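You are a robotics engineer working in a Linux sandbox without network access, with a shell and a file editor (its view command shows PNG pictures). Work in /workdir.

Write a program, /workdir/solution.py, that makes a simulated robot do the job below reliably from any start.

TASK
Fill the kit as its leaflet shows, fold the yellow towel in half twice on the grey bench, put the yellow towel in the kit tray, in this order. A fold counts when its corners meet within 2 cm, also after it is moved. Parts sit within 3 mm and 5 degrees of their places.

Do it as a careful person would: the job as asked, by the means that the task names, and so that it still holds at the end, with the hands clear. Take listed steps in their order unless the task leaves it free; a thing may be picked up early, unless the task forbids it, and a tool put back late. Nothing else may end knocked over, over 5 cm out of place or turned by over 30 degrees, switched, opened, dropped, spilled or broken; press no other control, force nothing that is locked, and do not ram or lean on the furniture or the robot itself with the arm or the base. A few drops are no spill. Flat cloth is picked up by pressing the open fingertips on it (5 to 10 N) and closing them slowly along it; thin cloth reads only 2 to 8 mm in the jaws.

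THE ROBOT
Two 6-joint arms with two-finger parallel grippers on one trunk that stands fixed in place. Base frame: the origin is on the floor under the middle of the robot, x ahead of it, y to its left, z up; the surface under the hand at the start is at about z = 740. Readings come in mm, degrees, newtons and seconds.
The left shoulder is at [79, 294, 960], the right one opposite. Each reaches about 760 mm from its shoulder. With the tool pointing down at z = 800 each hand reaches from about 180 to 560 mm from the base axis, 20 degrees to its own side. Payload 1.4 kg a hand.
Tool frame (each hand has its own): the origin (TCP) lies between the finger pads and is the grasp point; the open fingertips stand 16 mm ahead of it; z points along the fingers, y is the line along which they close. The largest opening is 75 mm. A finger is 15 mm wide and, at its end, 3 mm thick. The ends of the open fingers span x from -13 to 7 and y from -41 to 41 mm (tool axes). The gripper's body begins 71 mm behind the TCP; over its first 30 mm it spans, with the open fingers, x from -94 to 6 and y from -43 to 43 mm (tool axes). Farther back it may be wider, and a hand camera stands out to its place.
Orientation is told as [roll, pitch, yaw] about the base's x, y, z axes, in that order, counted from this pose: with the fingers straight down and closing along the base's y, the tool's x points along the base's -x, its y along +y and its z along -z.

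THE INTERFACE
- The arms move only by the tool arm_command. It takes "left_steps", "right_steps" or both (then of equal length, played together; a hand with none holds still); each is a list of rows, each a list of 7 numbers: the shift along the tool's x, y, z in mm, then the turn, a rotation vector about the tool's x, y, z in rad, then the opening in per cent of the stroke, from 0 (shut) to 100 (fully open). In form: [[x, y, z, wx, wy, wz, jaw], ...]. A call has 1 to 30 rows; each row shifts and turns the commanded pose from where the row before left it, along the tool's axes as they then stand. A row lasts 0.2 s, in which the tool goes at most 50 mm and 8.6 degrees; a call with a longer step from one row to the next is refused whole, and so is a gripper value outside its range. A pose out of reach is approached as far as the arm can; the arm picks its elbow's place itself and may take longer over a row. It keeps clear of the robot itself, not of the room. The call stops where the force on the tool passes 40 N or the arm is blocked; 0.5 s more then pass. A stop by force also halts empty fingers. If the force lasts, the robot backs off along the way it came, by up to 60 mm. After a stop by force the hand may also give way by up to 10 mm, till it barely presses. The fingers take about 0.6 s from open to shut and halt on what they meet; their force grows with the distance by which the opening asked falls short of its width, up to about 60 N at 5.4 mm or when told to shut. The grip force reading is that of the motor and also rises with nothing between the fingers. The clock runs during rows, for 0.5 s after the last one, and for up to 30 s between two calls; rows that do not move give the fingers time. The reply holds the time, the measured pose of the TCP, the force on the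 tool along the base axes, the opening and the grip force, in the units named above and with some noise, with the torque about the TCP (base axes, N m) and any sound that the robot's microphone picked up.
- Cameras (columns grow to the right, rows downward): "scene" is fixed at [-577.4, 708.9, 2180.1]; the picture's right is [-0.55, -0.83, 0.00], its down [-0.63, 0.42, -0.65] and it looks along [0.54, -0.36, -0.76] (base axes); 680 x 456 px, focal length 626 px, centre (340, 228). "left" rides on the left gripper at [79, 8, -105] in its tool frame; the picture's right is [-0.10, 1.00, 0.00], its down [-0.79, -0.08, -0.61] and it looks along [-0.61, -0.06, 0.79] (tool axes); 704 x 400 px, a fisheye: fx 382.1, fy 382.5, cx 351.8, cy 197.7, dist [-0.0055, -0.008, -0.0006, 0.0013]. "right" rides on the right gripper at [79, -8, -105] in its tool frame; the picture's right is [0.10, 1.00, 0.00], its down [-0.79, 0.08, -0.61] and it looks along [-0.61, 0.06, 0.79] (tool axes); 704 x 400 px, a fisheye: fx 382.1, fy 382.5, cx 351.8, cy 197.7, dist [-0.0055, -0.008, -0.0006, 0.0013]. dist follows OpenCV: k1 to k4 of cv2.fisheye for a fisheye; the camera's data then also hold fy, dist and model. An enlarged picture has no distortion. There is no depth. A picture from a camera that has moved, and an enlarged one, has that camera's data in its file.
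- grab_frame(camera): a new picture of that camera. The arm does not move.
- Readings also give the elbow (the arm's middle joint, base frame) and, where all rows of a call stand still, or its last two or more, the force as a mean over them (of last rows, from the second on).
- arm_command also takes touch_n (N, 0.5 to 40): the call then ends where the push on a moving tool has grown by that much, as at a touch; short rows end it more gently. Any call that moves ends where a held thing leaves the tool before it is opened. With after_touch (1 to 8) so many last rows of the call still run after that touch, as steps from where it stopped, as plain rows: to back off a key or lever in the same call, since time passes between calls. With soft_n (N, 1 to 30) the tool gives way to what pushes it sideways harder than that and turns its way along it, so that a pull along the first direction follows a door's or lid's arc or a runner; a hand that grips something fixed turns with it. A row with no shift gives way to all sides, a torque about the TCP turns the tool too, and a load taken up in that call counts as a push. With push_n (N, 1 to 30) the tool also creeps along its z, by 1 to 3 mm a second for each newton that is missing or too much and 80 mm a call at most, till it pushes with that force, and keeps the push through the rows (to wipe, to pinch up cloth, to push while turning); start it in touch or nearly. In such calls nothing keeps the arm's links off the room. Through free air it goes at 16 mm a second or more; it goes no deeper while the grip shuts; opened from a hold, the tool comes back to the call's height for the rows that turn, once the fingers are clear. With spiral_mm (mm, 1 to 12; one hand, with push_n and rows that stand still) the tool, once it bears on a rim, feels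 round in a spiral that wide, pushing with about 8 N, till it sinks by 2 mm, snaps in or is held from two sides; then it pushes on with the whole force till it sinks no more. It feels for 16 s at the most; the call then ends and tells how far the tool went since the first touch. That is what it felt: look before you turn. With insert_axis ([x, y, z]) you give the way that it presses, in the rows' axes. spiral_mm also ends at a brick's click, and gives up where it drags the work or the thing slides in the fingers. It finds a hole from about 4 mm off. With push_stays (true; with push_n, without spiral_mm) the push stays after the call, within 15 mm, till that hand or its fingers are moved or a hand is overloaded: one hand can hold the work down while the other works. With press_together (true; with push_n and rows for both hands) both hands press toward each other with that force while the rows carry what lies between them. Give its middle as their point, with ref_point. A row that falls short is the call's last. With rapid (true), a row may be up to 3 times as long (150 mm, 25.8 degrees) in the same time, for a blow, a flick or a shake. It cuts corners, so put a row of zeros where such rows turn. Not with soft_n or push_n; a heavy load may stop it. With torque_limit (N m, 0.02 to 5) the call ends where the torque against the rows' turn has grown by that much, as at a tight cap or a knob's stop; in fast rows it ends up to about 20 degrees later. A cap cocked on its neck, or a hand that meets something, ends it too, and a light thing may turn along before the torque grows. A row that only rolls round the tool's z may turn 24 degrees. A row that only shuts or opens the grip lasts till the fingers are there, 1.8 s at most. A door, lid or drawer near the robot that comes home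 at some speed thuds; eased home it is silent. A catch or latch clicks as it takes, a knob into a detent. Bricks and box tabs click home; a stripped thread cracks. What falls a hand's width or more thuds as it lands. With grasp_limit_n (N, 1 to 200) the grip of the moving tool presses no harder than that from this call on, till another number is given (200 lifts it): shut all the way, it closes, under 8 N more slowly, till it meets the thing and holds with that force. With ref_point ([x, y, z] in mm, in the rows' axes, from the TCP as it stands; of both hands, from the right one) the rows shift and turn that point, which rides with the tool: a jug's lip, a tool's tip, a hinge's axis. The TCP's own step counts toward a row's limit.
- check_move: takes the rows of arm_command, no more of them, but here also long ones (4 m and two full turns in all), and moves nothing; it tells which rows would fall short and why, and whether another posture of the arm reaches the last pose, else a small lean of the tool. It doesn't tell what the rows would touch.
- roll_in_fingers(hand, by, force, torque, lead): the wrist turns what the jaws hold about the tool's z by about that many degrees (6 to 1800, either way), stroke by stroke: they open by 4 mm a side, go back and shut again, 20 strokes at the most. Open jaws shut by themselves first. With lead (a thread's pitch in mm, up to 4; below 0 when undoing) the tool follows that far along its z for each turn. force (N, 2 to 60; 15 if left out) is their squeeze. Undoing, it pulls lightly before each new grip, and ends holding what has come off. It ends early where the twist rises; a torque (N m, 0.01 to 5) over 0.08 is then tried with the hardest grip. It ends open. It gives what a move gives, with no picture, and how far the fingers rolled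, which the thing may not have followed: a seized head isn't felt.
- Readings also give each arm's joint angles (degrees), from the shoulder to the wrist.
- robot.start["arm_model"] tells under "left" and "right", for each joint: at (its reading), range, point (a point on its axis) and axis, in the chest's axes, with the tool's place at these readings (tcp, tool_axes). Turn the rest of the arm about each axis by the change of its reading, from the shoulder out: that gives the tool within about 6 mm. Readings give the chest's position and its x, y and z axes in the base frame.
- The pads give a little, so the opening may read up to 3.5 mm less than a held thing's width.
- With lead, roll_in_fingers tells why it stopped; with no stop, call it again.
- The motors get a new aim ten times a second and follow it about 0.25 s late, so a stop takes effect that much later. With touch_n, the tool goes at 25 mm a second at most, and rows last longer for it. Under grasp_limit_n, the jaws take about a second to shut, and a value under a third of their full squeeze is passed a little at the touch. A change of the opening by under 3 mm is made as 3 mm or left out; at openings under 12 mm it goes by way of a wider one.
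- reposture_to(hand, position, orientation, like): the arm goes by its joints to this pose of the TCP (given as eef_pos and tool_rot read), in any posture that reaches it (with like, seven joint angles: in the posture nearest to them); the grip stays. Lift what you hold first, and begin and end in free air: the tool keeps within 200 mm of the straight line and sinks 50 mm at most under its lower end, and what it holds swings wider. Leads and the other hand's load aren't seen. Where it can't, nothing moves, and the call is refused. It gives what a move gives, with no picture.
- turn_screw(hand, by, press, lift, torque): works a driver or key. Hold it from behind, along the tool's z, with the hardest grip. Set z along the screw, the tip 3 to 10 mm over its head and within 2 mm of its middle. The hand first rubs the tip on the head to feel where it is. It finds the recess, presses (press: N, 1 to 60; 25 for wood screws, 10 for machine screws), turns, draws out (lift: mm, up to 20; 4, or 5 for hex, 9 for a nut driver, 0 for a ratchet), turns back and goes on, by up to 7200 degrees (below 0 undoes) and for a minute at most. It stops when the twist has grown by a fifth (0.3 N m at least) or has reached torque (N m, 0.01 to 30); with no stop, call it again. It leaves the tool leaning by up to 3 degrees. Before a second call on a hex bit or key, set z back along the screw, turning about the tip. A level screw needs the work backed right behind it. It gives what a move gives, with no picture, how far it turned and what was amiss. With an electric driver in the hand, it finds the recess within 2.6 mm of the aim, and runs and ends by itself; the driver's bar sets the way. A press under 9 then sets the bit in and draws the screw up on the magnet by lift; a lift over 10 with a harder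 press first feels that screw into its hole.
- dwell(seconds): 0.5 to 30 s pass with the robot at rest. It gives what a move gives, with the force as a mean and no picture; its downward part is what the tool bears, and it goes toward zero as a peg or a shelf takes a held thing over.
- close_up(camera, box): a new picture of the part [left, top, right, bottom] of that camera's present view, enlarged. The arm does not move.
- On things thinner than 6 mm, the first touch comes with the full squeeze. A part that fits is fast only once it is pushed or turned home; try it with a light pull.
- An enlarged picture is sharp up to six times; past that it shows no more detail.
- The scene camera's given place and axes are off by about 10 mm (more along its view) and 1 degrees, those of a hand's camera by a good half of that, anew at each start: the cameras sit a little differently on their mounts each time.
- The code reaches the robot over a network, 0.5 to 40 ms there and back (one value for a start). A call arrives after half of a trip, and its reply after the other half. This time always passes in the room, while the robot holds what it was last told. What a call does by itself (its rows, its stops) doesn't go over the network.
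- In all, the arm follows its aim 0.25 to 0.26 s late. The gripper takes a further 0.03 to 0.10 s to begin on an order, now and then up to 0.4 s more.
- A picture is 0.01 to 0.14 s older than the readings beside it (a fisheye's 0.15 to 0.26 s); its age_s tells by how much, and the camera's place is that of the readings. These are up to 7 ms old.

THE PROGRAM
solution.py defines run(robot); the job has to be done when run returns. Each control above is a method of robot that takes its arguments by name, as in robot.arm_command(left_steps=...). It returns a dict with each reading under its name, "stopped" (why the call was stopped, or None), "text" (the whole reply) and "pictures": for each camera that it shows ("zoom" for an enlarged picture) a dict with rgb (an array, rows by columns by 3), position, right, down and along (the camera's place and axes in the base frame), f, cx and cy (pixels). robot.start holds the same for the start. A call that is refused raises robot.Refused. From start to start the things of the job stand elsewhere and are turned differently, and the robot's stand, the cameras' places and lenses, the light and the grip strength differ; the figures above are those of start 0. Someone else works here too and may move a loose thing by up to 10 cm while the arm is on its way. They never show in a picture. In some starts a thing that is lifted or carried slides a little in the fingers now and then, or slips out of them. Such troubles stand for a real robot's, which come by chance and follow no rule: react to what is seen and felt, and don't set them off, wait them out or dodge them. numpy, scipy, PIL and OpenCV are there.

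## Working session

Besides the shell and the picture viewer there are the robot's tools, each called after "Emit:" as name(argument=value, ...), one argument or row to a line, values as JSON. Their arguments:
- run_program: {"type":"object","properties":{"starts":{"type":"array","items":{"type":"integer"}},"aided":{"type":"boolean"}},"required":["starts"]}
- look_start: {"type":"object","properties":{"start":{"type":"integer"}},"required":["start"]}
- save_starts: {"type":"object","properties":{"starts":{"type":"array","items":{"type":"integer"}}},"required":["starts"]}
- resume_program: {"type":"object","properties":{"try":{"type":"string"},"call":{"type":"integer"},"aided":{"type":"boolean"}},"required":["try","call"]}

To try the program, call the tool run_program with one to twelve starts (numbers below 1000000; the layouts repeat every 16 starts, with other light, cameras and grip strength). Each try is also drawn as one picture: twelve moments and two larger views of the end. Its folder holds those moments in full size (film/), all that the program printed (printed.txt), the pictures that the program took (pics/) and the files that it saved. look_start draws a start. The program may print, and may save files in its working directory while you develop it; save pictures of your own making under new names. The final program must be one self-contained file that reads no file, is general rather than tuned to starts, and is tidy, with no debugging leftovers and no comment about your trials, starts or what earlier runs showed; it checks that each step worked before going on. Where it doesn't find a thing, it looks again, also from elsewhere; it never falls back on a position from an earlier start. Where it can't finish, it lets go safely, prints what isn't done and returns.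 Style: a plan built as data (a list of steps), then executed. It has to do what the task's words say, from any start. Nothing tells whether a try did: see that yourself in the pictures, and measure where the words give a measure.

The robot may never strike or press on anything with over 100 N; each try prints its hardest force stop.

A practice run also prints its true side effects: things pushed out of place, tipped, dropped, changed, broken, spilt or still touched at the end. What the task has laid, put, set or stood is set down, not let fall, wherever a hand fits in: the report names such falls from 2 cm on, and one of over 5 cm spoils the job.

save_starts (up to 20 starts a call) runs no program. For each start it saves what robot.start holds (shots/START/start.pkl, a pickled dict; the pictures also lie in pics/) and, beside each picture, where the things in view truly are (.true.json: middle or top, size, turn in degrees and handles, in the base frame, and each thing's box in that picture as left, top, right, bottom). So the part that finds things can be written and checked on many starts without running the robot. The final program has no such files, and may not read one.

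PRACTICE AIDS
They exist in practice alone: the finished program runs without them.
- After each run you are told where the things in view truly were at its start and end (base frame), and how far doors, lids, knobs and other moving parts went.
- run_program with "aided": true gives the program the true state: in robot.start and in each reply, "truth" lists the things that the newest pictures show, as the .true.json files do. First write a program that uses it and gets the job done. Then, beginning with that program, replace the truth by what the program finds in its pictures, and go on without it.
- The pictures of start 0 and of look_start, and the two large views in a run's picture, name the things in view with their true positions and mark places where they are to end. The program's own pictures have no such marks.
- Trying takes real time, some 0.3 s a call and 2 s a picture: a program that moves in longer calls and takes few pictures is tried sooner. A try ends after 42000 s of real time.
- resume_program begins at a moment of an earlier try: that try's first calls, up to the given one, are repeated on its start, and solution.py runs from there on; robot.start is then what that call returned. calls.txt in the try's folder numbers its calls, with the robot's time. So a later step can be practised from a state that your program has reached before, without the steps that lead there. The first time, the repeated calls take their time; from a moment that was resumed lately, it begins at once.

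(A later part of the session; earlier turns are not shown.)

View /workdir/dev/v.png

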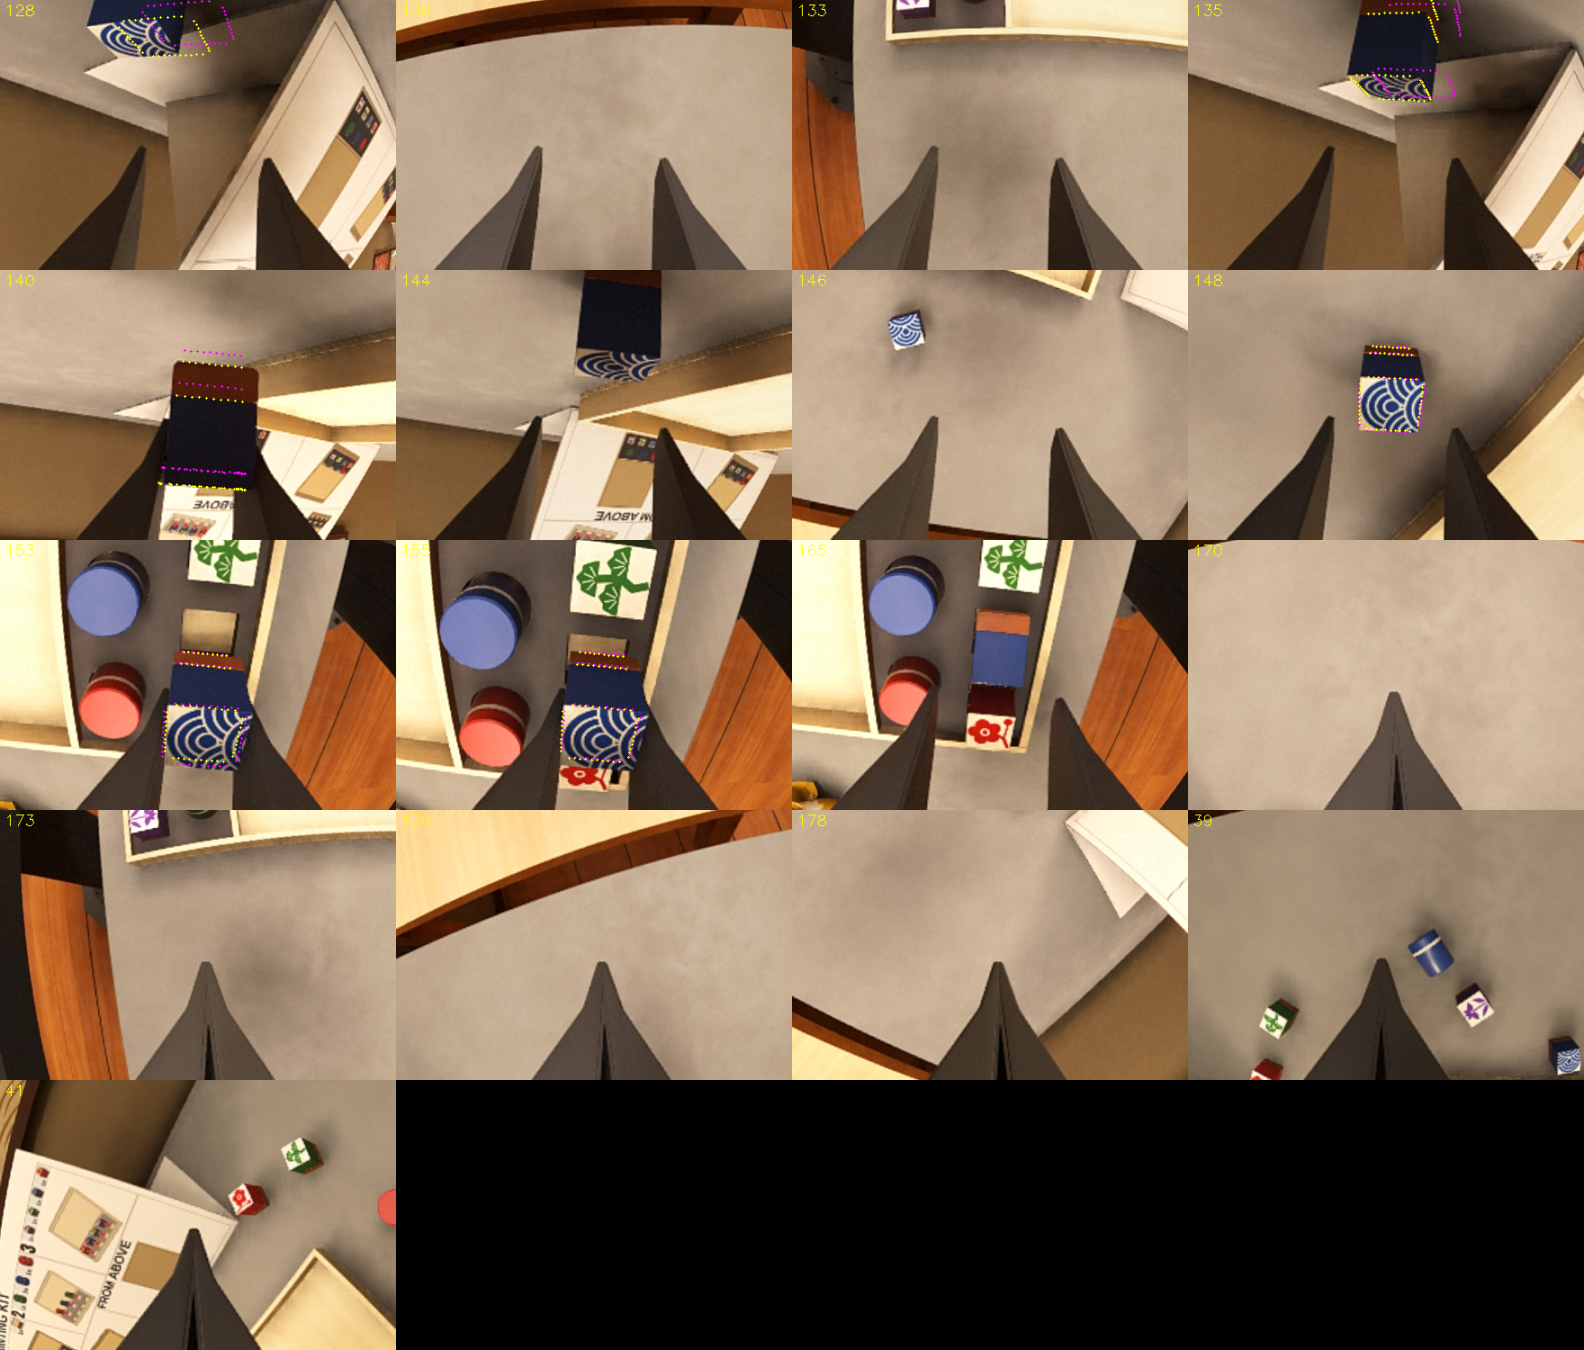

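```bash
cd /workdir && ls && wc -l src/* && cat src/a_base.py
```

```text
__pycache__
dev
mk.sh
pics
rn.sh
runs
rv.sh
shots
solution.py
src
start0
vt.sh
  438 src/a_base.py
  158 src/b_tray.py
  179 src/c_cell.py
  138 src/d_parts.py
   81 src/e_leaflet.py
  281 src/f_kit.py
 1275 total
"""Fill the printing kit, fold the yellow towel twice and lay it in the kit tray.

Lengths are in mm. Places are given in the bench frame: its origin lies on the bench under the
middle of the tray as first found, x points to the tray's empty bay, y to the left and z up.
"""
import copy
import itertools
from dataclasses import dataclass

import cv2
import numpy as np
from scipy import ndimage
from scipy.optimize import least_squares, linear_sum_assignment
from scipy.spatial.transform import Rotation

HANDS = ("left", "right")
BENCH_HEIGHT = 740.0
STROKE = 75.0
FINGERTIP = 16.0
UP = np.array([0.0, 0.0, 1.0])
FINGERS_DOWN = np.diag([-1.0, 1.0, -1.0])


class Failure(Exception):
    """A step that could not be done."""


# ---------------------------------------------------------------- geometry

def turn(vector):
    return Rotation.from_rotvec(vector).as_matrix()


def turn_vector(matrix):
    return Rotation.from_matrix(matrix).as_rotvec()


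def yawed(degrees):
    return turn(np.radians(degrees) * UP)


def pose(position, axes=np.eye(3)):
    result = np.zeros(np.broadcast_shapes(np.shape(position)[:-1], axes.shape[:-2]) + (4, 4))
    result[..., :3, :3], result[..., :3, 3], result[..., 3, 3] = axes, position, 1
    return result


def twist(values):
    """The pose made of a shift and a rotation vector in degrees."""
    return pose(values[:3], turn(np.radians(values[3:])))


def inverse(frame):
    return np.linalg.inv(frame)


def apply(frame, points):
    return np.asarray(points, float) @ frame[:3, :3].T + frame[:3, 3]


def apply_each(frames, points):
    return points @ np.swapaxes(frames[..., :3, :3], -1, -2) + frames[..., None, :3, 3]


def shifted(frame, shift):
    return pose(shift) @ frame


def at_height(frame, z):
    return shifted(frame, (z - frame[2, 3]) * UP)


def blend(first, second, share):
    axes = first[:3, :3] @ turn(share * turn_vector(first[:3, :3].T @ second[:3, :3]))
    return pose(first[:3, 3] + share * (second[:3, 3] - first[:3, 3]), axes)


def gap(first, second):
    """Distance and angle (degrees) between two poses."""
    step = inverse(first) @ second
    return length(step[:3, 3]), np.degrees(length(turn_vector(step[:3, :3])))


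def length(vector):
    return np.linalg.norm(vector, axis=-1)


def unit(vector):
    return vector / (length(vector)[..., None] + 1e-12)


def outside(*excesses):
    """Distance from a box, given how far a point lies beyond each pair of its faces."""
    excess = np.stack(np.broadcast_arrays(*excesses), -1)
    return length(np.maximum(excess, 0)) + np.minimum(excess.max(-1), 0)


def left_of(vector):
    return np.stack([-vector[..., 1], vector[..., 0]], -1)


def heading(vector):
    return np.degrees(np.arctan2(vector[..., 1], vector[..., 0]))


def toward(degrees):
    return np.stack([np.cos(np.radians(degrees)), np.sin(np.radians(degrees))], -1)


def wrapped(degrees, period=360):
    return (degrees + period / 2) % period - period / 2


def raised(xy, z=0.0):
    xy = np.asarray(xy, float)[..., :2]
    return np.concatenate([xy, np.full(xy.shape[:-1] + (1,), z)], -1)


def levelled(frame):
    """The frame as it would stand upright on the bench."""
    return pose(raised(frame[:3, 3]), yawed(heading(frame[:3, 0])))


def grid(low, high, step):
    xs, ys = (np.arange(a, b + step / 2, step) for a, b in zip(low, high))
    return np.stack(np.meshgrid(xs, ys, indexing="ij"), -1)


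def hand_axes(yaw, lean=0.0, roll=0.0):
    """Fingers down, closing across `yaw`; they lean toward `yaw` and roll toward its left."""
    angles = np.stack(np.broadcast_arrays(yaw, roll, np.negative(lean)), -1)
    return Rotation.from_euler("ZXY", angles, degrees=True).as_matrix() @ FINGERS_DOWN


# ---------------------------------------------------------------- cameras

def sample(image, pixels):
    pixels = np.asarray(pixels, np.float32)
    rows = pixels.reshape(-1, 1, 2) if pixels.ndim == 2 else pixels
    values = cv2.remap(image, rows[..., 0], rows[..., 1], cv2.INTER_LINEAR)
    return values[:, 0] if pixels.ndim == 2 else values


def gripper_hulls(opening):
    """Corner points of both fingers and of their rail, in the tool frame."""
    inner = opening / 2
    finger = np.array([[7, inner, 16], [7, inner + 3, 16], [-13, inner, 16], [-13, inner + 3, 16],
                       [7, inner, -52], [7, inner + 28, -52], [-58, inner, -52], [-58, inner + 28, -52]])
    half = max(inner + 28, 45)
    rail = np.array(list(itertools.product((7, -94), np.linspace(-half, half, 5), (-56, -100))))
    return [finger, finger * [1, -1, 1], rail]


class View:
    """A picture with its lens and its camera's pose."""

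    def __init__(self, picture, frame=None):
        axes = np.array([picture["right"], picture["down"], picture["along"]]).T
        self.read_frame = pose(picture["position"], turn(turn_vector(axes)))
        self.frame = self.read_frame if frame is None else frame
        self.rgb = np.asarray(picture["rgb"], np.uint8)
        self.size = np.array(self.rgb.shape[1::-1])
        self.focal = np.array([picture["f"], picture.get("fy", picture["f"])])
        self.centre = np.array([picture["cx"], picture["cy"]]) - 0.5
        self.fisheye = np.r_[picture["dist"][::-1], 1] if picture.get("model") == "fisheye" else None
        self.clear = np.ones(self.rgb.shape[:2], np.float32)

    @property
    def eye(self):
        return self.frame[:3, 3]

    def pixels(self, local):
        """Pixels of points given in the camera's own axes."""
        if self.fisheye is None:
            return local[..., :2] / np.maximum(local[..., 2:], 1.0) * self.focal + self.centre
        angle = np.arctan2(length(local[..., :2]), local[..., 2])[..., None]
        return unit(local[..., :2]) * angle * np.polyval(self.fisheye, angle ** 2) * self.focal + self.centre

    def project(self, points):
        return self.pixels(apply(inverse(self.frame), points))

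    def rays(self, pixels):
        flat = (np.asarray(pixels, float) - self.centre) / self.focal
        radius = length(flat)[..., None]
        angle = np.arctan(radius)
        for _ in range(0 if self.fisheye is None else 6):
            angle = radius / np.polyval(self.fisheye, angle ** 2)
        return np.concatenate([unit(flat) * np.sin(angle), np.cos(angle)], -1) @ self.frame[:3, :3].T

    def onto(self, pixels, z):
        rays = self.rays(pixels)
        return self.eye + rays * (z - self.eye[2]) / np.minimum(rays[..., 2:], -1e-3)

    def hide(self, points, margin):
        """Mark the outline of these points as hidden."""
        hull = cv2.convexHull(np.clip(self.project(points), -9000, 9000).astype(np.int32))
        cv2.fillConvexPoly(self.clear, hull, 0)
        cv2.polylines(self.clear, [hull], True, 0, max(1, int(2 * margin)))

    def colours(self, points):
        """The colour seen at each point, and whether the point is in plain view."""
        pixels = self.project(points)
        return sample(self.rgb, pixels), sample(self.clear, pixels) > 0.99


# ---------------------------------------------------------------- arms

class Arm:
    """Kinematics of one arm, with the errors of its readings as learnt from its camera.

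    Angles are those of the six moving joints in radians, counted from a straight, level arm.
    """

    JOINTS = [0, 1, 3, 4, 5, 6]
    # Expected size of the errors: stand (mm, degrees), joints 2 to 6, camera mount, sag.
    ERROR_SIZE = np.array([60, 60, 4, 0.5, 0.5, 10, 0.5, 0.7, 3, 3, 3, 6, 6, 6, 0.5, 0.5, 0.5,
                           0.4, 0.4, 0.4, 0.3])
    USUAL_SAG = np.array([0.4, -0.2, 0.9, 0.4])
    STIFFNESS = np.array([80, 80, 80, 10, 10, 10]) * 1000.0
    # Balls (tool frame x, y, z, radius) that the robot keeps off its own body.
    GUARD = np.array([[x, side * y, z, radius] for side in (-1, 1) for x, y, z, radius in (
        (-9, 3, 4, 32), (-80, 27, -65, 27), (-5, 35, -58, 21), (91, 9, -127, 12), (-45, 0, -168, 35))])

    def __init__(self, hand, start):
        model = start["arm_model"][hand]
        chest = np.array(start["chest position"])
        points = np.array(model["point"])[self.JOINTS] + chest
        tool = pose(model["tcp"] + chest, turn(turn_vector(np.array(model["tool_axes"]).T)))
        wrist = points[5] + tool[:3, 2] * ((points[4] - points[5]) @ tool[:3, 2])
        self.hand = hand
        self.pivot = raised(points[0], points[1][2])
        self.links = length(np.diff([self.pivot, *points[1:4], wrist], axis=0))
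        self.wrist = apply(inverse(tool), wrist)
        mirrored = -np.sign(model["axis"][0][2])
        travel = np.radians(np.array(model["range"]).T - model["at"])[:, self.JOINTS]
        self.limits = self.inverse_kinematics(tool) + np.sort(travel * [mirrored, 1, 1, 1, mirrored, mirrored], 0)
        self.lens = View(start["pictures"][hand])
        self.jaw = STROKE
        self.note(start)
        self.read_mount = inverse(self.read_tool) @ self.lens.read_frame
        self.rough_stand = pose(-BENCH_HEIGHT * UP)
        self.set_errors(np.zeros(len(self.ERROR_SIZE)))
        self.calibrated = False

    def note(self, reply):
        if self.hand + "_eef_pos" in reply:
            axes = Rotation.from_euler("xyz", reply[self.hand + "_tool_rot"], degrees=True).as_matrix()
            self.read_tool = pose(reply[self.hand + "_eef_pos"], axes @ FINGERS_DOWN)
            self.width = reply[self.hand + "_width"]

    def set_errors(self, errors):
        self.errors = errors
        self.stand = self.rough_stand @ pose(self.pivot) @ twist(errors[:6]) @ pose(-self.pivot)
        self.offsets = np.radians(np.r_[0, errors[6:11]])
        self.mount = self.read_mount @ twist(errors[11:17])
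        self.sag = np.radians(self.USUAL_SAG + errors[17:])

    def inverse_kinematics(self, tool):
        wrist = tool[..., :3, :3] @ self.wrist + tool[..., :3, 3] - self.pivot
        azimuth = np.arctan2(wrist[..., 1], wrist[..., 0])
        axes = turn(-azimuth[..., None] * UP) @ tool[..., :3, :3] @ FINGERS_DOWN
        pitch = np.arctan2(axes[..., 0, 2], axes[..., 2, 2]) + np.pi / 2
        offset, upper, fore, hand = self.links
        out = length(wrist[..., :2]) - offset - hand * np.cos(pitch)
        down = -wrist[..., 2] - hand * np.sin(pitch)
        elbow = np.arccos(np.clip((out ** 2 + down ** 2 - upper ** 2 - fore ** 2) / (2 * upper * fore), -1, 1))
        shoulder = np.arctan2(down, out) - np.arctan2(fore * np.sin(elbow), upper + fore * np.cos(elbow))
        return np.stack([-azimuth, shoulder, elbow, pitch - shoulder - elbow,
                         -np.arcsin(np.clip(axes[..., 1, 2], -1, 1)),
                         np.arctan2(axes[..., 1, 0], axes[..., 1, 1])], -1)

    def forward_kinematics(self, angles):
        slopes = np.cumsum(angles[..., 1:4], -1)
        out, down = self.links[0] + np.cos(slopes) @ self.links[1:], np.sin(slopes) @ self.links[1:]
        wrist = np.stack([out * np.cos(angles[..., 0]), -out * np.sin(angles[..., 0]), -down], -1)
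        hand = Rotation.from_euler("YXZ", np.concatenate([slopes[..., 2:] - np.pi / 2, angles[..., 4:]], -1))
        axes = turn(-angles[..., :1] * UP) @ hand.as_matrix() @ FINGERS_DOWN
        return pose(self.pivot + wrist - axes @ self.wrist, axes)

    def deviation(self, angles):
        """True joint angles less the read ones."""
        levers = np.cos(np.cumsum(angles[..., 1:4], -1))
        side, pitch = angles[..., 4], angles[..., 1:4].sum(-1)
        loads = np.stack([levers @ [1, 0.7, 0.3] - 1, levers[..., 1:] @ [1, 0.4] - 1,
                          levers[..., 2] * (0.4 + 0.6 * np.cos(side)), -np.sin(side) * np.sin(pitch)], -1)
        result = np.zeros_like(angles) + self.offsets
        result[..., 1:5] += self.sag * loads
        return result

    def true_pose(self, read_tool):
        angles = self.inverse_kinematics(read_tool)
        return self.stand @ self.forward_kinematics(angles + self.deviation(angles))

    def angles_for(self, tool):
        """The joint readings at which the tool truly has this pose."""
        angles = self.inverse_kinematics(inverse(self.stand) @ tool)
        return angles - self.deviation(angles - self.deviation(angles))

    def slack(self, tool):
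        """Degrees left to the nearest joint limit or to a stretched elbow; negative out of reach."""
        angles = self.angles_for(np.asarray(tool))
        room = np.minimum(angles - self.limits[0], self.limits[1] - angles).min(-1)
        return np.degrees(np.minimum(room, angles[..., 2] - np.radians(16)))

    def body_room(self, tool):
        """Distance of the hand from the robot's own platform, shoulders and mast."""
        x, y, z = np.moveaxis(apply_each(inverse(self.stand) @ tool, self.GUARD[:, :3]), -1, 0)
        platform = outside(x - 158, abs(y) - 432, abs(z - 828) - 33)
        shoulders = outside(np.hypot(x - 60, abs(y) - 300) - 55, abs(z - 920) - 60)
        return (np.min([platform, shoulders, np.hypot(x, y) - 60], 0) - self.GUARD[:, 3]).min(-1)

    def preloaded(self, tool, force):
        """The pose to aim at so that the fingertips, held at `tool`, exert this force."""
        angles = self.angles_for(tool)
        tips = self.true_pose(self.forward_kinematics(angles + 1e-4 * np.eye(7, 6))) @ [0, 0, FINGERTIP, 1]
        torques = (tips[:6, :3] - tips[6, :3]) @ force / 1e-4
        return self.true_pose(self.forward_kinematics(angles + torques / self.STIFFNESS))

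    @property
    def tool(self):
        return self.true_pose(self.read_tool)

    @property
    def shoulder(self):
        return apply(self.stand, self.pivot)

    def bearing(self, point):
        return heading(np.asarray(point)[..., :2] - self.shoulder[:2])

    def outline(self, opening):
        """Points on the outside of the hand and its camera, in the tool frame."""
        camera = self.mount[:3, 3] + np.array(list(itertools.product((-18, 22), (-20, 20), (-24, 8))))
        wrist = self.wrist + np.array(list(itertools.product((-55, 55), (-55, 55), (0,))))
        return np.vstack(gripper_hulls(opening) + [camera, wrist])

    def joint_path(self, tools):
        """Poses a row apart that lead through these poses with the joints turning evenly."""
        corners = np.clip(self.angles_for(np.array(tools)), *self.limits)
        angles = np.vstack([np.linspace(*ends, 200) for ends in zip(corners, corners[1:])])
        fine = self.true_pose(self.forward_kinematics(angles))
        steps = inverse(fine[:-1]) @ fine[1:]
        effort = np.cumsum(np.maximum(length(steps[:, :3, 3]) / 42, length(turn_vector(steps[:, :3, :3])) / 0.11))
        return fine[1:][np.searchsorted(effort, np.linspace(0, effort[-1], int(effort[-1]) + 2)[1:])]

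    def calibrate(self, sightings):
        """Fit the errors to pairs of read and true camera poses; returns each pair's misfit."""
        read, true = (np.array(frames) for frames in zip(*sightings))
        if len(sightings) == 1:
            self.rough_stand = levelled(true[0]) @ inverse(levelled(read[0])) @ pose(-BENCH_HEIGHT * UP)
        ahead = pose([0, 0, 220])

        def misfits(errors):
            self.set_errors(errors)
            off = inverse(true @ ahead) @ self.true_pose(read @ inverse(self.read_mount)) @ self.mount @ ahead
            return np.c_[off[:, :3, 3] / 0.5, np.degrees(turn_vector(off[:, :3, :3])) / 0.15]

        def residuals(errors):
            return np.r_[misfits(errors).ravel(), errors / self.ERROR_SIZE]

        best = least_squares(residuals, self.errors, x_scale=self.ERROR_SIZE, method="lm", ftol=1e-4)
        return np.sqrt(np.mean(misfits(best.x) ** 2, 1))


class Rig:
    """Moves the arms and takes pictures, all in the bench frame."""

    def __init__(self, robot):
        self.robot = robot
        self.left, self.right = self.arms = [Arm(hand, robot.start) for hand in HANDS]

    def call(self, control, **arguments):
        reply = getattr(self.robot, control)(**arguments)
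        for arm in self.arms:
            arm.note(reply)
        return reply

    @staticmethod
    def rows(arm, poses, openings=None):
        """Command rows that take the hand through these poses, one row each."""
        read = np.concatenate([[arm.read_tool], arm.forward_kinematics(arm.angles_for(np.array(poses)))])
        steps = inverse(read[:-1]) @ read[1:]
        jaws = np.broadcast_to(arm.jaw if openings is None else openings, len(poses)) * 100 / STROKE
        rows = np.c_[steps[:, :3, 3], turn_vector(steps[:, :3, :3]), np.clip(jaws, 0, 100)]
        rows[(length(rows[:, :3]) < 0.02) & (length(rows[:, 3:6]) < 1e-4), :6] = 0
        return rows

    def play(self, rows, **options):
        """Send rows for one or both arms; returns why they were stopped, if they were."""
        for first in range(0, max(map(len, rows.values())), 30):
            part = {arm: np.asarray(values[first:first + 30], float) for arm, values in rows.items()}
            for arm, values in part.items():
                arm.jaw = values[-1, 6] * STROKE / 100
            steps = {arm.hand + "_steps": values.tolist() for arm, values in part.items()}
            stopped = self.call("arm_command", **steps, **options)["stopped"]
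            if stopped:
                return stopped
        return None

    def move(self, paths, step=40.0, rest=0, **options):
        """Take each arm in straight lines through its poses, the arms keeping time."""
        corners = {arm: [arm.tool, *path] for arm, path in paths.items()}
        fine = {arm: [] for arm in paths}
        for k in range(max(map(len, paths.values()))):
            spans = np.array([gap(*path[k:k + 2]) for path in corners.values()])
            count = max(1, int(np.ceil((spans / [step, 7.5]).max())))
            for arm, path in corners.items():
                fine[arm] += [blend(*path[k:k + 2], (i + 1) / count) for i in range(count)]
        return self.play({arm: self.rows(arm, path + path[-1:] * rest) for arm, path in fine.items()}, **options)

    def settle(self, goals, tolerance=1.5, tries=3):
        """Make up for what friction leaves undone."""
        for _ in range(tries):
            if all(gap(arm.tool, goal)[0] <= tolerance for arm, goal in goals.items()):
                return
            self.move({arm: [goal] for arm, goal in goals.items()}, step=15, rest=1)

    def set_jaws(self, openings, **options):
        self.play({arm: [[0] * 6 + [100 * opening / STROKE]] * 2 for arm, opening in openings.items()}, **options)

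    def bear_down(self, arms, newtons):
        """Press harder on what the hands touch; a negative force takes the load off again."""
        self.move({arm: [arm.preloaded(arm.tool, -newtons * UP)] for arm in arms}, step=6, rest=1)

    def look(self, arm, at=None):
        """A picture from the hand's camera, enlarged round the points `at` if given."""
        if at is None:
            picture = self.call("grab_frame", camera=arm.hand)["pictures"][arm.hand]
        else:
            pixels = arm.lens.pixels(apply(inverse(arm.tool @ arm.mount), at))
            low = np.clip(pixels.min(0), 0, arm.lens.size - 40)
            high = np.clip(pixels.max(0), low + 40, arm.lens.size)
            box = [int(value) for value in (*low, *high)]
            picture = self.call("close_up", camera=arm.hand, box=box)["pictures"]["zoom"]
        view = View(picture)
        view.frame = arm.tool @ arm.mount @ inverse(arm.read_tool @ arm.read_mount) @ view.read_frame
        for hull in gripper_hulls(arm.width):
            view.hide(apply(arm.tool, hull), view.focal[0] * (0.02 if arm.calibrated else 0.06))
        return view
```

```bash
cd /workdir && cat src/c_cell.py && cat dev/dbg.py && cat mk.sh
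```

```text
# ---------------------------------------------------------------- the workplace

BENCH = np.array([[-200.0, -440.0], [420.0, 800.0]])
LEAFLET_LEAN, LEAFLET_HEIGHT = 30.0, 275.0


class Workplace(Rig):
    """The robot together with what it knows of the bench."""

    def __init__(self, robot):
        super().__init__(robot)
        self.tray = np.eye(4)
        self.leaflet = None
        self.orders = []
        self.parts = {}
        self.filled = set()
        self.random = np.random.default_rng(0)

    @property
    def taken(self):
        return [order.place for order in self.filled]

    def leaflet_room(self, points):
        """Distance of points from the leaflet; till it is found, from all the space behind the tray."""
        if self.leaflet is None:
            return TRAY_HALF[0] + 0.25 * points[..., 2] - points[..., 0]
        foot, half_width = self.leaflet
        x, y, z = np.moveaxis(apply(inverse(foot), points), -1, 0)
        lean = np.radians(LEAFLET_LEAN)
        return outside(z * np.sin(lean) - x * np.cos(lean), abs(y) - half_width, z - LEAFLET_HEIGHT)

    def tray_room(self, points):
        x, y, z = np.moveaxis(apply(inverse(self.tray), points), -1, 0)
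        return outside(abs(x) - TRAY_HALF[0], abs(y) - TRAY_HALF[1], z - TRAY_RIM)

    def drawn_in(self, arm, bearing, z=200.0):
        return pose(raised(arm.shoulder[:2] + 300 * toward(bearing), z), hand_axes(bearing))

    def swing(self, arm, goal, floor=110.0):
        """Go to a pose through free air above `floor`, drawing the hand in if the way is not clear."""
        first, last = (at_height(tool, max(tool[2, 3], floor)) for tool in (arm.tool, goal))
        bearings = [arm.bearing(tool[:3, 3]) for tool in (first, last)]
        near, far = (self.drawn_in(arm, bearing, floor + 20) for bearing in bearings)
        high = [self.drawn_in(arm, bearing) for bearing in bearings]
        routes = []
        for detour in ([], [near], [far], high[:1], high[1:], high):
            path = arm.joint_path([first, *detour, last])
            path[:, 2, 3] = np.maximum(path[:, 2, 3], floor)
            room = np.minimum(self.leaflet_room(apply_each(path, arm.outline(arm.width))).min(1) - 45,
                              arm.body_room(path) - 5)
            routes.append((np.maximum(-room, 0).max() + 4 * len(routes), path))
        path = min(routes, key=lambda route: route[0])[1]
        self.move({arm: [first, *path, goal]}, step=47, rest=2)
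        return gap(arm.tool, goal)[0] < 30

    def park(self, arm):
        """Fold the arm away to its own side."""
        goal = self.drawn_in(arm, heading(arm.stand[:3, 0]) + (65 if arm is self.left else -65), 220)
        if gap(arm.tool, goal)[0] > 40:
            self.swing(arm, goal)

    def lookouts(self, arm, count=30000):
        """A random choice of tool poses in free air from which the camera can look round."""
        bearing = np.radians(self.random.uniform(-110, 110, count))
        reach, z = self.random.uniform(170, 620, count), self.random.uniform(110, 400, count)
        places = np.c_[arm.pivot[:2] + reach[:, None] * toward(np.degrees(bearing)), BENCH_HEIGHT + z]
        wrists = self.random.uniform([-65, -45, -110], [20, 45, 110], (count, 3))
        axes = turn(bearing[:, None] * UP) @ Rotation.from_euler("YXZ", wrists, degrees=True).as_matrix()
        tools = arm.stand @ pose(places, axes @ FINGERS_DOWN)
        tools = tools[arm.slack(tools) > 5]
        points = apply_each(tools, arm.outline(arm.width))
        free = (points[..., 2] > 90) & (self.leaflet_room(points) > 45)
        return tools[free.all(1) & (arm.body_room(tools) > 35)]

    @staticmethod
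    def in_sight(arm, tools, points, border=12):
        """For each tool pose, which of the points its camera would have in plain view."""
        lens = arm.lens
        lens.frame, lens.clear = arm.mount, np.ones_like(lens.clear)
        for hull in gripper_hulls(arm.width):
            lens.hide(hull, border + 8)
        pixels = lens.pixels(apply_each(inverse(tools @ arm.mount), points))
        inside = ((pixels > border) & (pixels < lens.size - border)).all(-1)
        columns, rows = np.moveaxis(np.clip(pixels, 0, lens.size - 1).astype(int), -1, 0)
        return inside & (lens.clear[rows, columns] > 0)

    def face(self, arm, points, border=20, within=400, normal=UP, steepness=0.7):
        """Take the camera to where it sees most of the points well; returns which it sees."""
        tools = self.lookouts(arm)
        sight = (tools @ arm.mount)[:, None, :3, 3] - points
        squareness = unit(sight) @ normal
        seen = self.in_sight(arm, tools, points, border) & (length(sight) < within) & (squareness > steepness)
        effort = length(arm.angles_for(tools) - arm.angles_for(arm.tool))
        best = np.argmax((seen * (1 + squareness)).mean(1) - 0.02 * effort)
        if seen[best].any():
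            self.swing(arm, tools[best])
        return seen[best]

    def survey(self, arm, points, most, **wishes):
        """Pictures that between them show the points."""
        for _ in range(most):
            seen = self.face(arm, points, **wishes)
            if seen.any():
                yield self.look(arm)
            if seen.all() or not seen.any():
                return
            points = points[~seen]


def find_tray(work):
    """Look round for the tray, and found the bench frame on it."""
    work.set_jaws({arm: 0 for arm in work.arms})
    work.park(work.left)
    arm = work.right
    for reach, bearing in itertools.product((260, 350), (30, -10, 55, -45)):
        place = raised(arm.shoulder[:2] + reach * toward(bearing), 230)
        work.move({arm: arm.joint_path([arm.tool, pose(place, hand_axes(bearing - 25))])}, step=47, rest=2)
        view = work.look(arm)
        tray = search_tray(view)
        if tray is not None:
            arm.calibrate([(view.read_frame, inverse(tray) @ view.frame)])
            work.left.rough_stand = arm.rough_stand
            work.left.set_errors(work.left.errors)
            return
    raise Failure("the kit tray is nowhere to be seen")


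def foam_marks(work):
    return apply(work.tray, raised(grid([-160, -108], [-52, 108], 27), FOAM_TOP)).reshape(-1, 3)


def calibrate_arm(work, hand, wanted=10):
    """Learn the arm's errors by looking at the tray from many postures."""
    arm, other = work.arms if hand == "left" else work.arms[::-1]
    work.park(other)
    marks = foam_marks(work)
    sightings, visited = [], [arm.angles_for(arm.tool)]
    for _ in range(3 * wanted):
        tools = work.lookouts(arm)
        sight = (tools @ arm.mount)[:, :3, 3] - marks.mean(0)
        tools = tools[(length(sight) < 400) & (unit(sight)[:, 2] > 0.7)]
        tools = tools[np.argsort(-work.in_sight(arm, tools, marks, 20).mean(1), kind="stable")[:60]]
        angles = arm.angles_for(tools)
        novelty = length((angles[:, None] - visited) * [2, 1, 1, 1, 1.5, 0.7]).min(1)
        visited.append(angles[np.argmax(novelty)])
        work.swing(arm, tools[np.argmax(novelty)])
        view = work.look(arm)
        tray = track_tray(view, work.tray, (14, 9, 6, 4, 3, 2, 2)) if sightings else None
        tray = search_tray(view) if tray is None else tray
        if tray is None:
            log('cal lost')
            continue
        sightings.append((view.read_frame, work.tray @ inverse(tray) @ view.frame))
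        misfit = arm.calibrate(sightings)
        if misfit.max() > 4:
            log('cal pop', hand, len(sightings), misfit.round(1))
            sightings.pop(int(np.argmax(misfit)))
            arm.calibrate(sightings)
        if len(sightings) == wanted:
            log('cal', hand, misfit.round(1))
            arm.calibrated = True
            return
    raise Failure(f"the {hand} arm could not be calibrated on the tray")


def refind_tray(work, arm):
    """Look where the tray stands now."""
    for shift in ([0, 0, 0], [0, -90, 0], [0, 90, 0], [90, 0, 0]):
        work.face(arm, foam_marks(work) + shift, border=50, within=450)
        view = work.look(arm)
        tray = track_tray(view, work.tray, (12, 8, 5, 3, 2, 2), work.taken)
        tray = search_tray(view, work.taken) if tray is None else tray
        if tray is not None:
            log('refind', tray[:3, 3], heading(tray[:3, 0]))
            work.tray = levelled(tray)
            return
    raise Failure("the kit tray was lost from sight")

import pickle, time
np.set_printoptions(precision=1,suppress=True,linewidth=200)
_T0=time.time()
def log(*a):
    import re
    t=' '.join(map(str,a));t=re.sub(r'np\.\w+|array|, dtype=\w+|[()]','',t);t=re.sub(r'(\.\d\d)\d+',r'\1',t);t=re.sub(r' +',' ',t).replace('[ ','[').replace(' ]',']')
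    with open('out.txt','a') as f:print(f'{getattr(Rig,"n",0)}:',t,file=f)
_call=Rig.call;Rig.n=0;Rig.truth={};VIEWS=[]
def _dcall(self,control,**k):
    r=_call(self,control,**k);Rig.n+=1;self.last=r
    for t in r.get('truth') or []:
        if 'centre' in t:Rig.truth[t['name']]=t
    if r.get('stopped') and 'touch' not in str(r['stopped']):log('STOP',r['stopped'])
    return r
Rig.call=_dcall
_look=Rig.look
def _dlook(self,arm,at=None):
    v=_look(self,arm,at);d=dict(v.__dict__);d['clear']=(v.clear>0);VIEWS.append(dict(view=d,n=Rig.n,hand=arm.hand,tool=arm.tool,width=arm.width,truth=dict(Rig.truth),tag=getattr(self,'tag','')));return v
Rig.look=_dlook
def save_state(w,f='state.pkl'):
    pickle.dump(dict(arms=[(a.rough_stand,a.errors) for a in w.arms],truth=Rig.truth,extra={k:v for k,v in w.__dict__.items() if k in('tray','leaflet','bench')}),open(f,'wb'))
def save_views():pickle.dump(VIEWS,open('views.pkl','wb'))
def load_state(w,S):
    for a,(r,e) in zip(w.arms,S['arms']):a.rough_stand=r;a.set_errors(e);a.calibrated=True
    w.__dict__.update(S['extra']);Rig.truth.update(S['truth'])
def TT():
    t=Rig.truth['kit tray'];return inverse(pose([*t['centre'][:2],740],yawed(t['yaw']+90)))
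import traceback
def guarded(f):
    def run(robot):
        try:f(robot)
        except Failure as e:log('FAILURE',e)
        except Exception:open('out.txt','a').write(traceback.format_exc()[-900:])
        finally:save_views();log('real time',round(time.time()-_T0))
    return run

import os,hashlib
def startup(robot):
    w=Workplace(robot);key=hashlib.md5(robot.start['pictures']['scene']['rgb'][::40,::40].tobytes()[:0]+repr((robot.start['pictures']['scene']['position'],robot.start['left_eef_pos'])).encode()).hexdigest()[:8];f=f'/workdir/dev/cal/{key}.pkl'
    if os.path.exists(f):
        load_state(w,pickle.load(open(f,'rb')));w.set_jaws({a:0 for a in w.arms});w.park(w.left)
    else:
        find_tray(w)
        for h in HANDS:calibrate_arm(w,h)
        save_state(w,f)
    return w
#!/bin/bash
cd /workdir; cat src/[a-y]_*.py dev/dbg.py "$@" > solution.py; python3 -m py_compile solution.py; cat src/[a-y]_*.py > dev/sol.py; cat >> dev/sol.py <<'F'

import pickle
np.set_printoptions(precision=1,suppress=True,linewidth=200)
VIEWS=[{}]
def log(*a):print(*a)
def views(run):
    L=pickle.load(open(f'/workdir/runs/{run}/views.pkl','rb'))
    for l in L:
        v=View.__new__(View);v.__dict__.update(l['view']);v.clear=v.clear.astype(np.float32);l['view']=v
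    return L
def TT(truth):
    t=truth['kit tray'];return inverse(pose([*t['centre'][:2],740],yawed(t['yaw']+90)))
F
```

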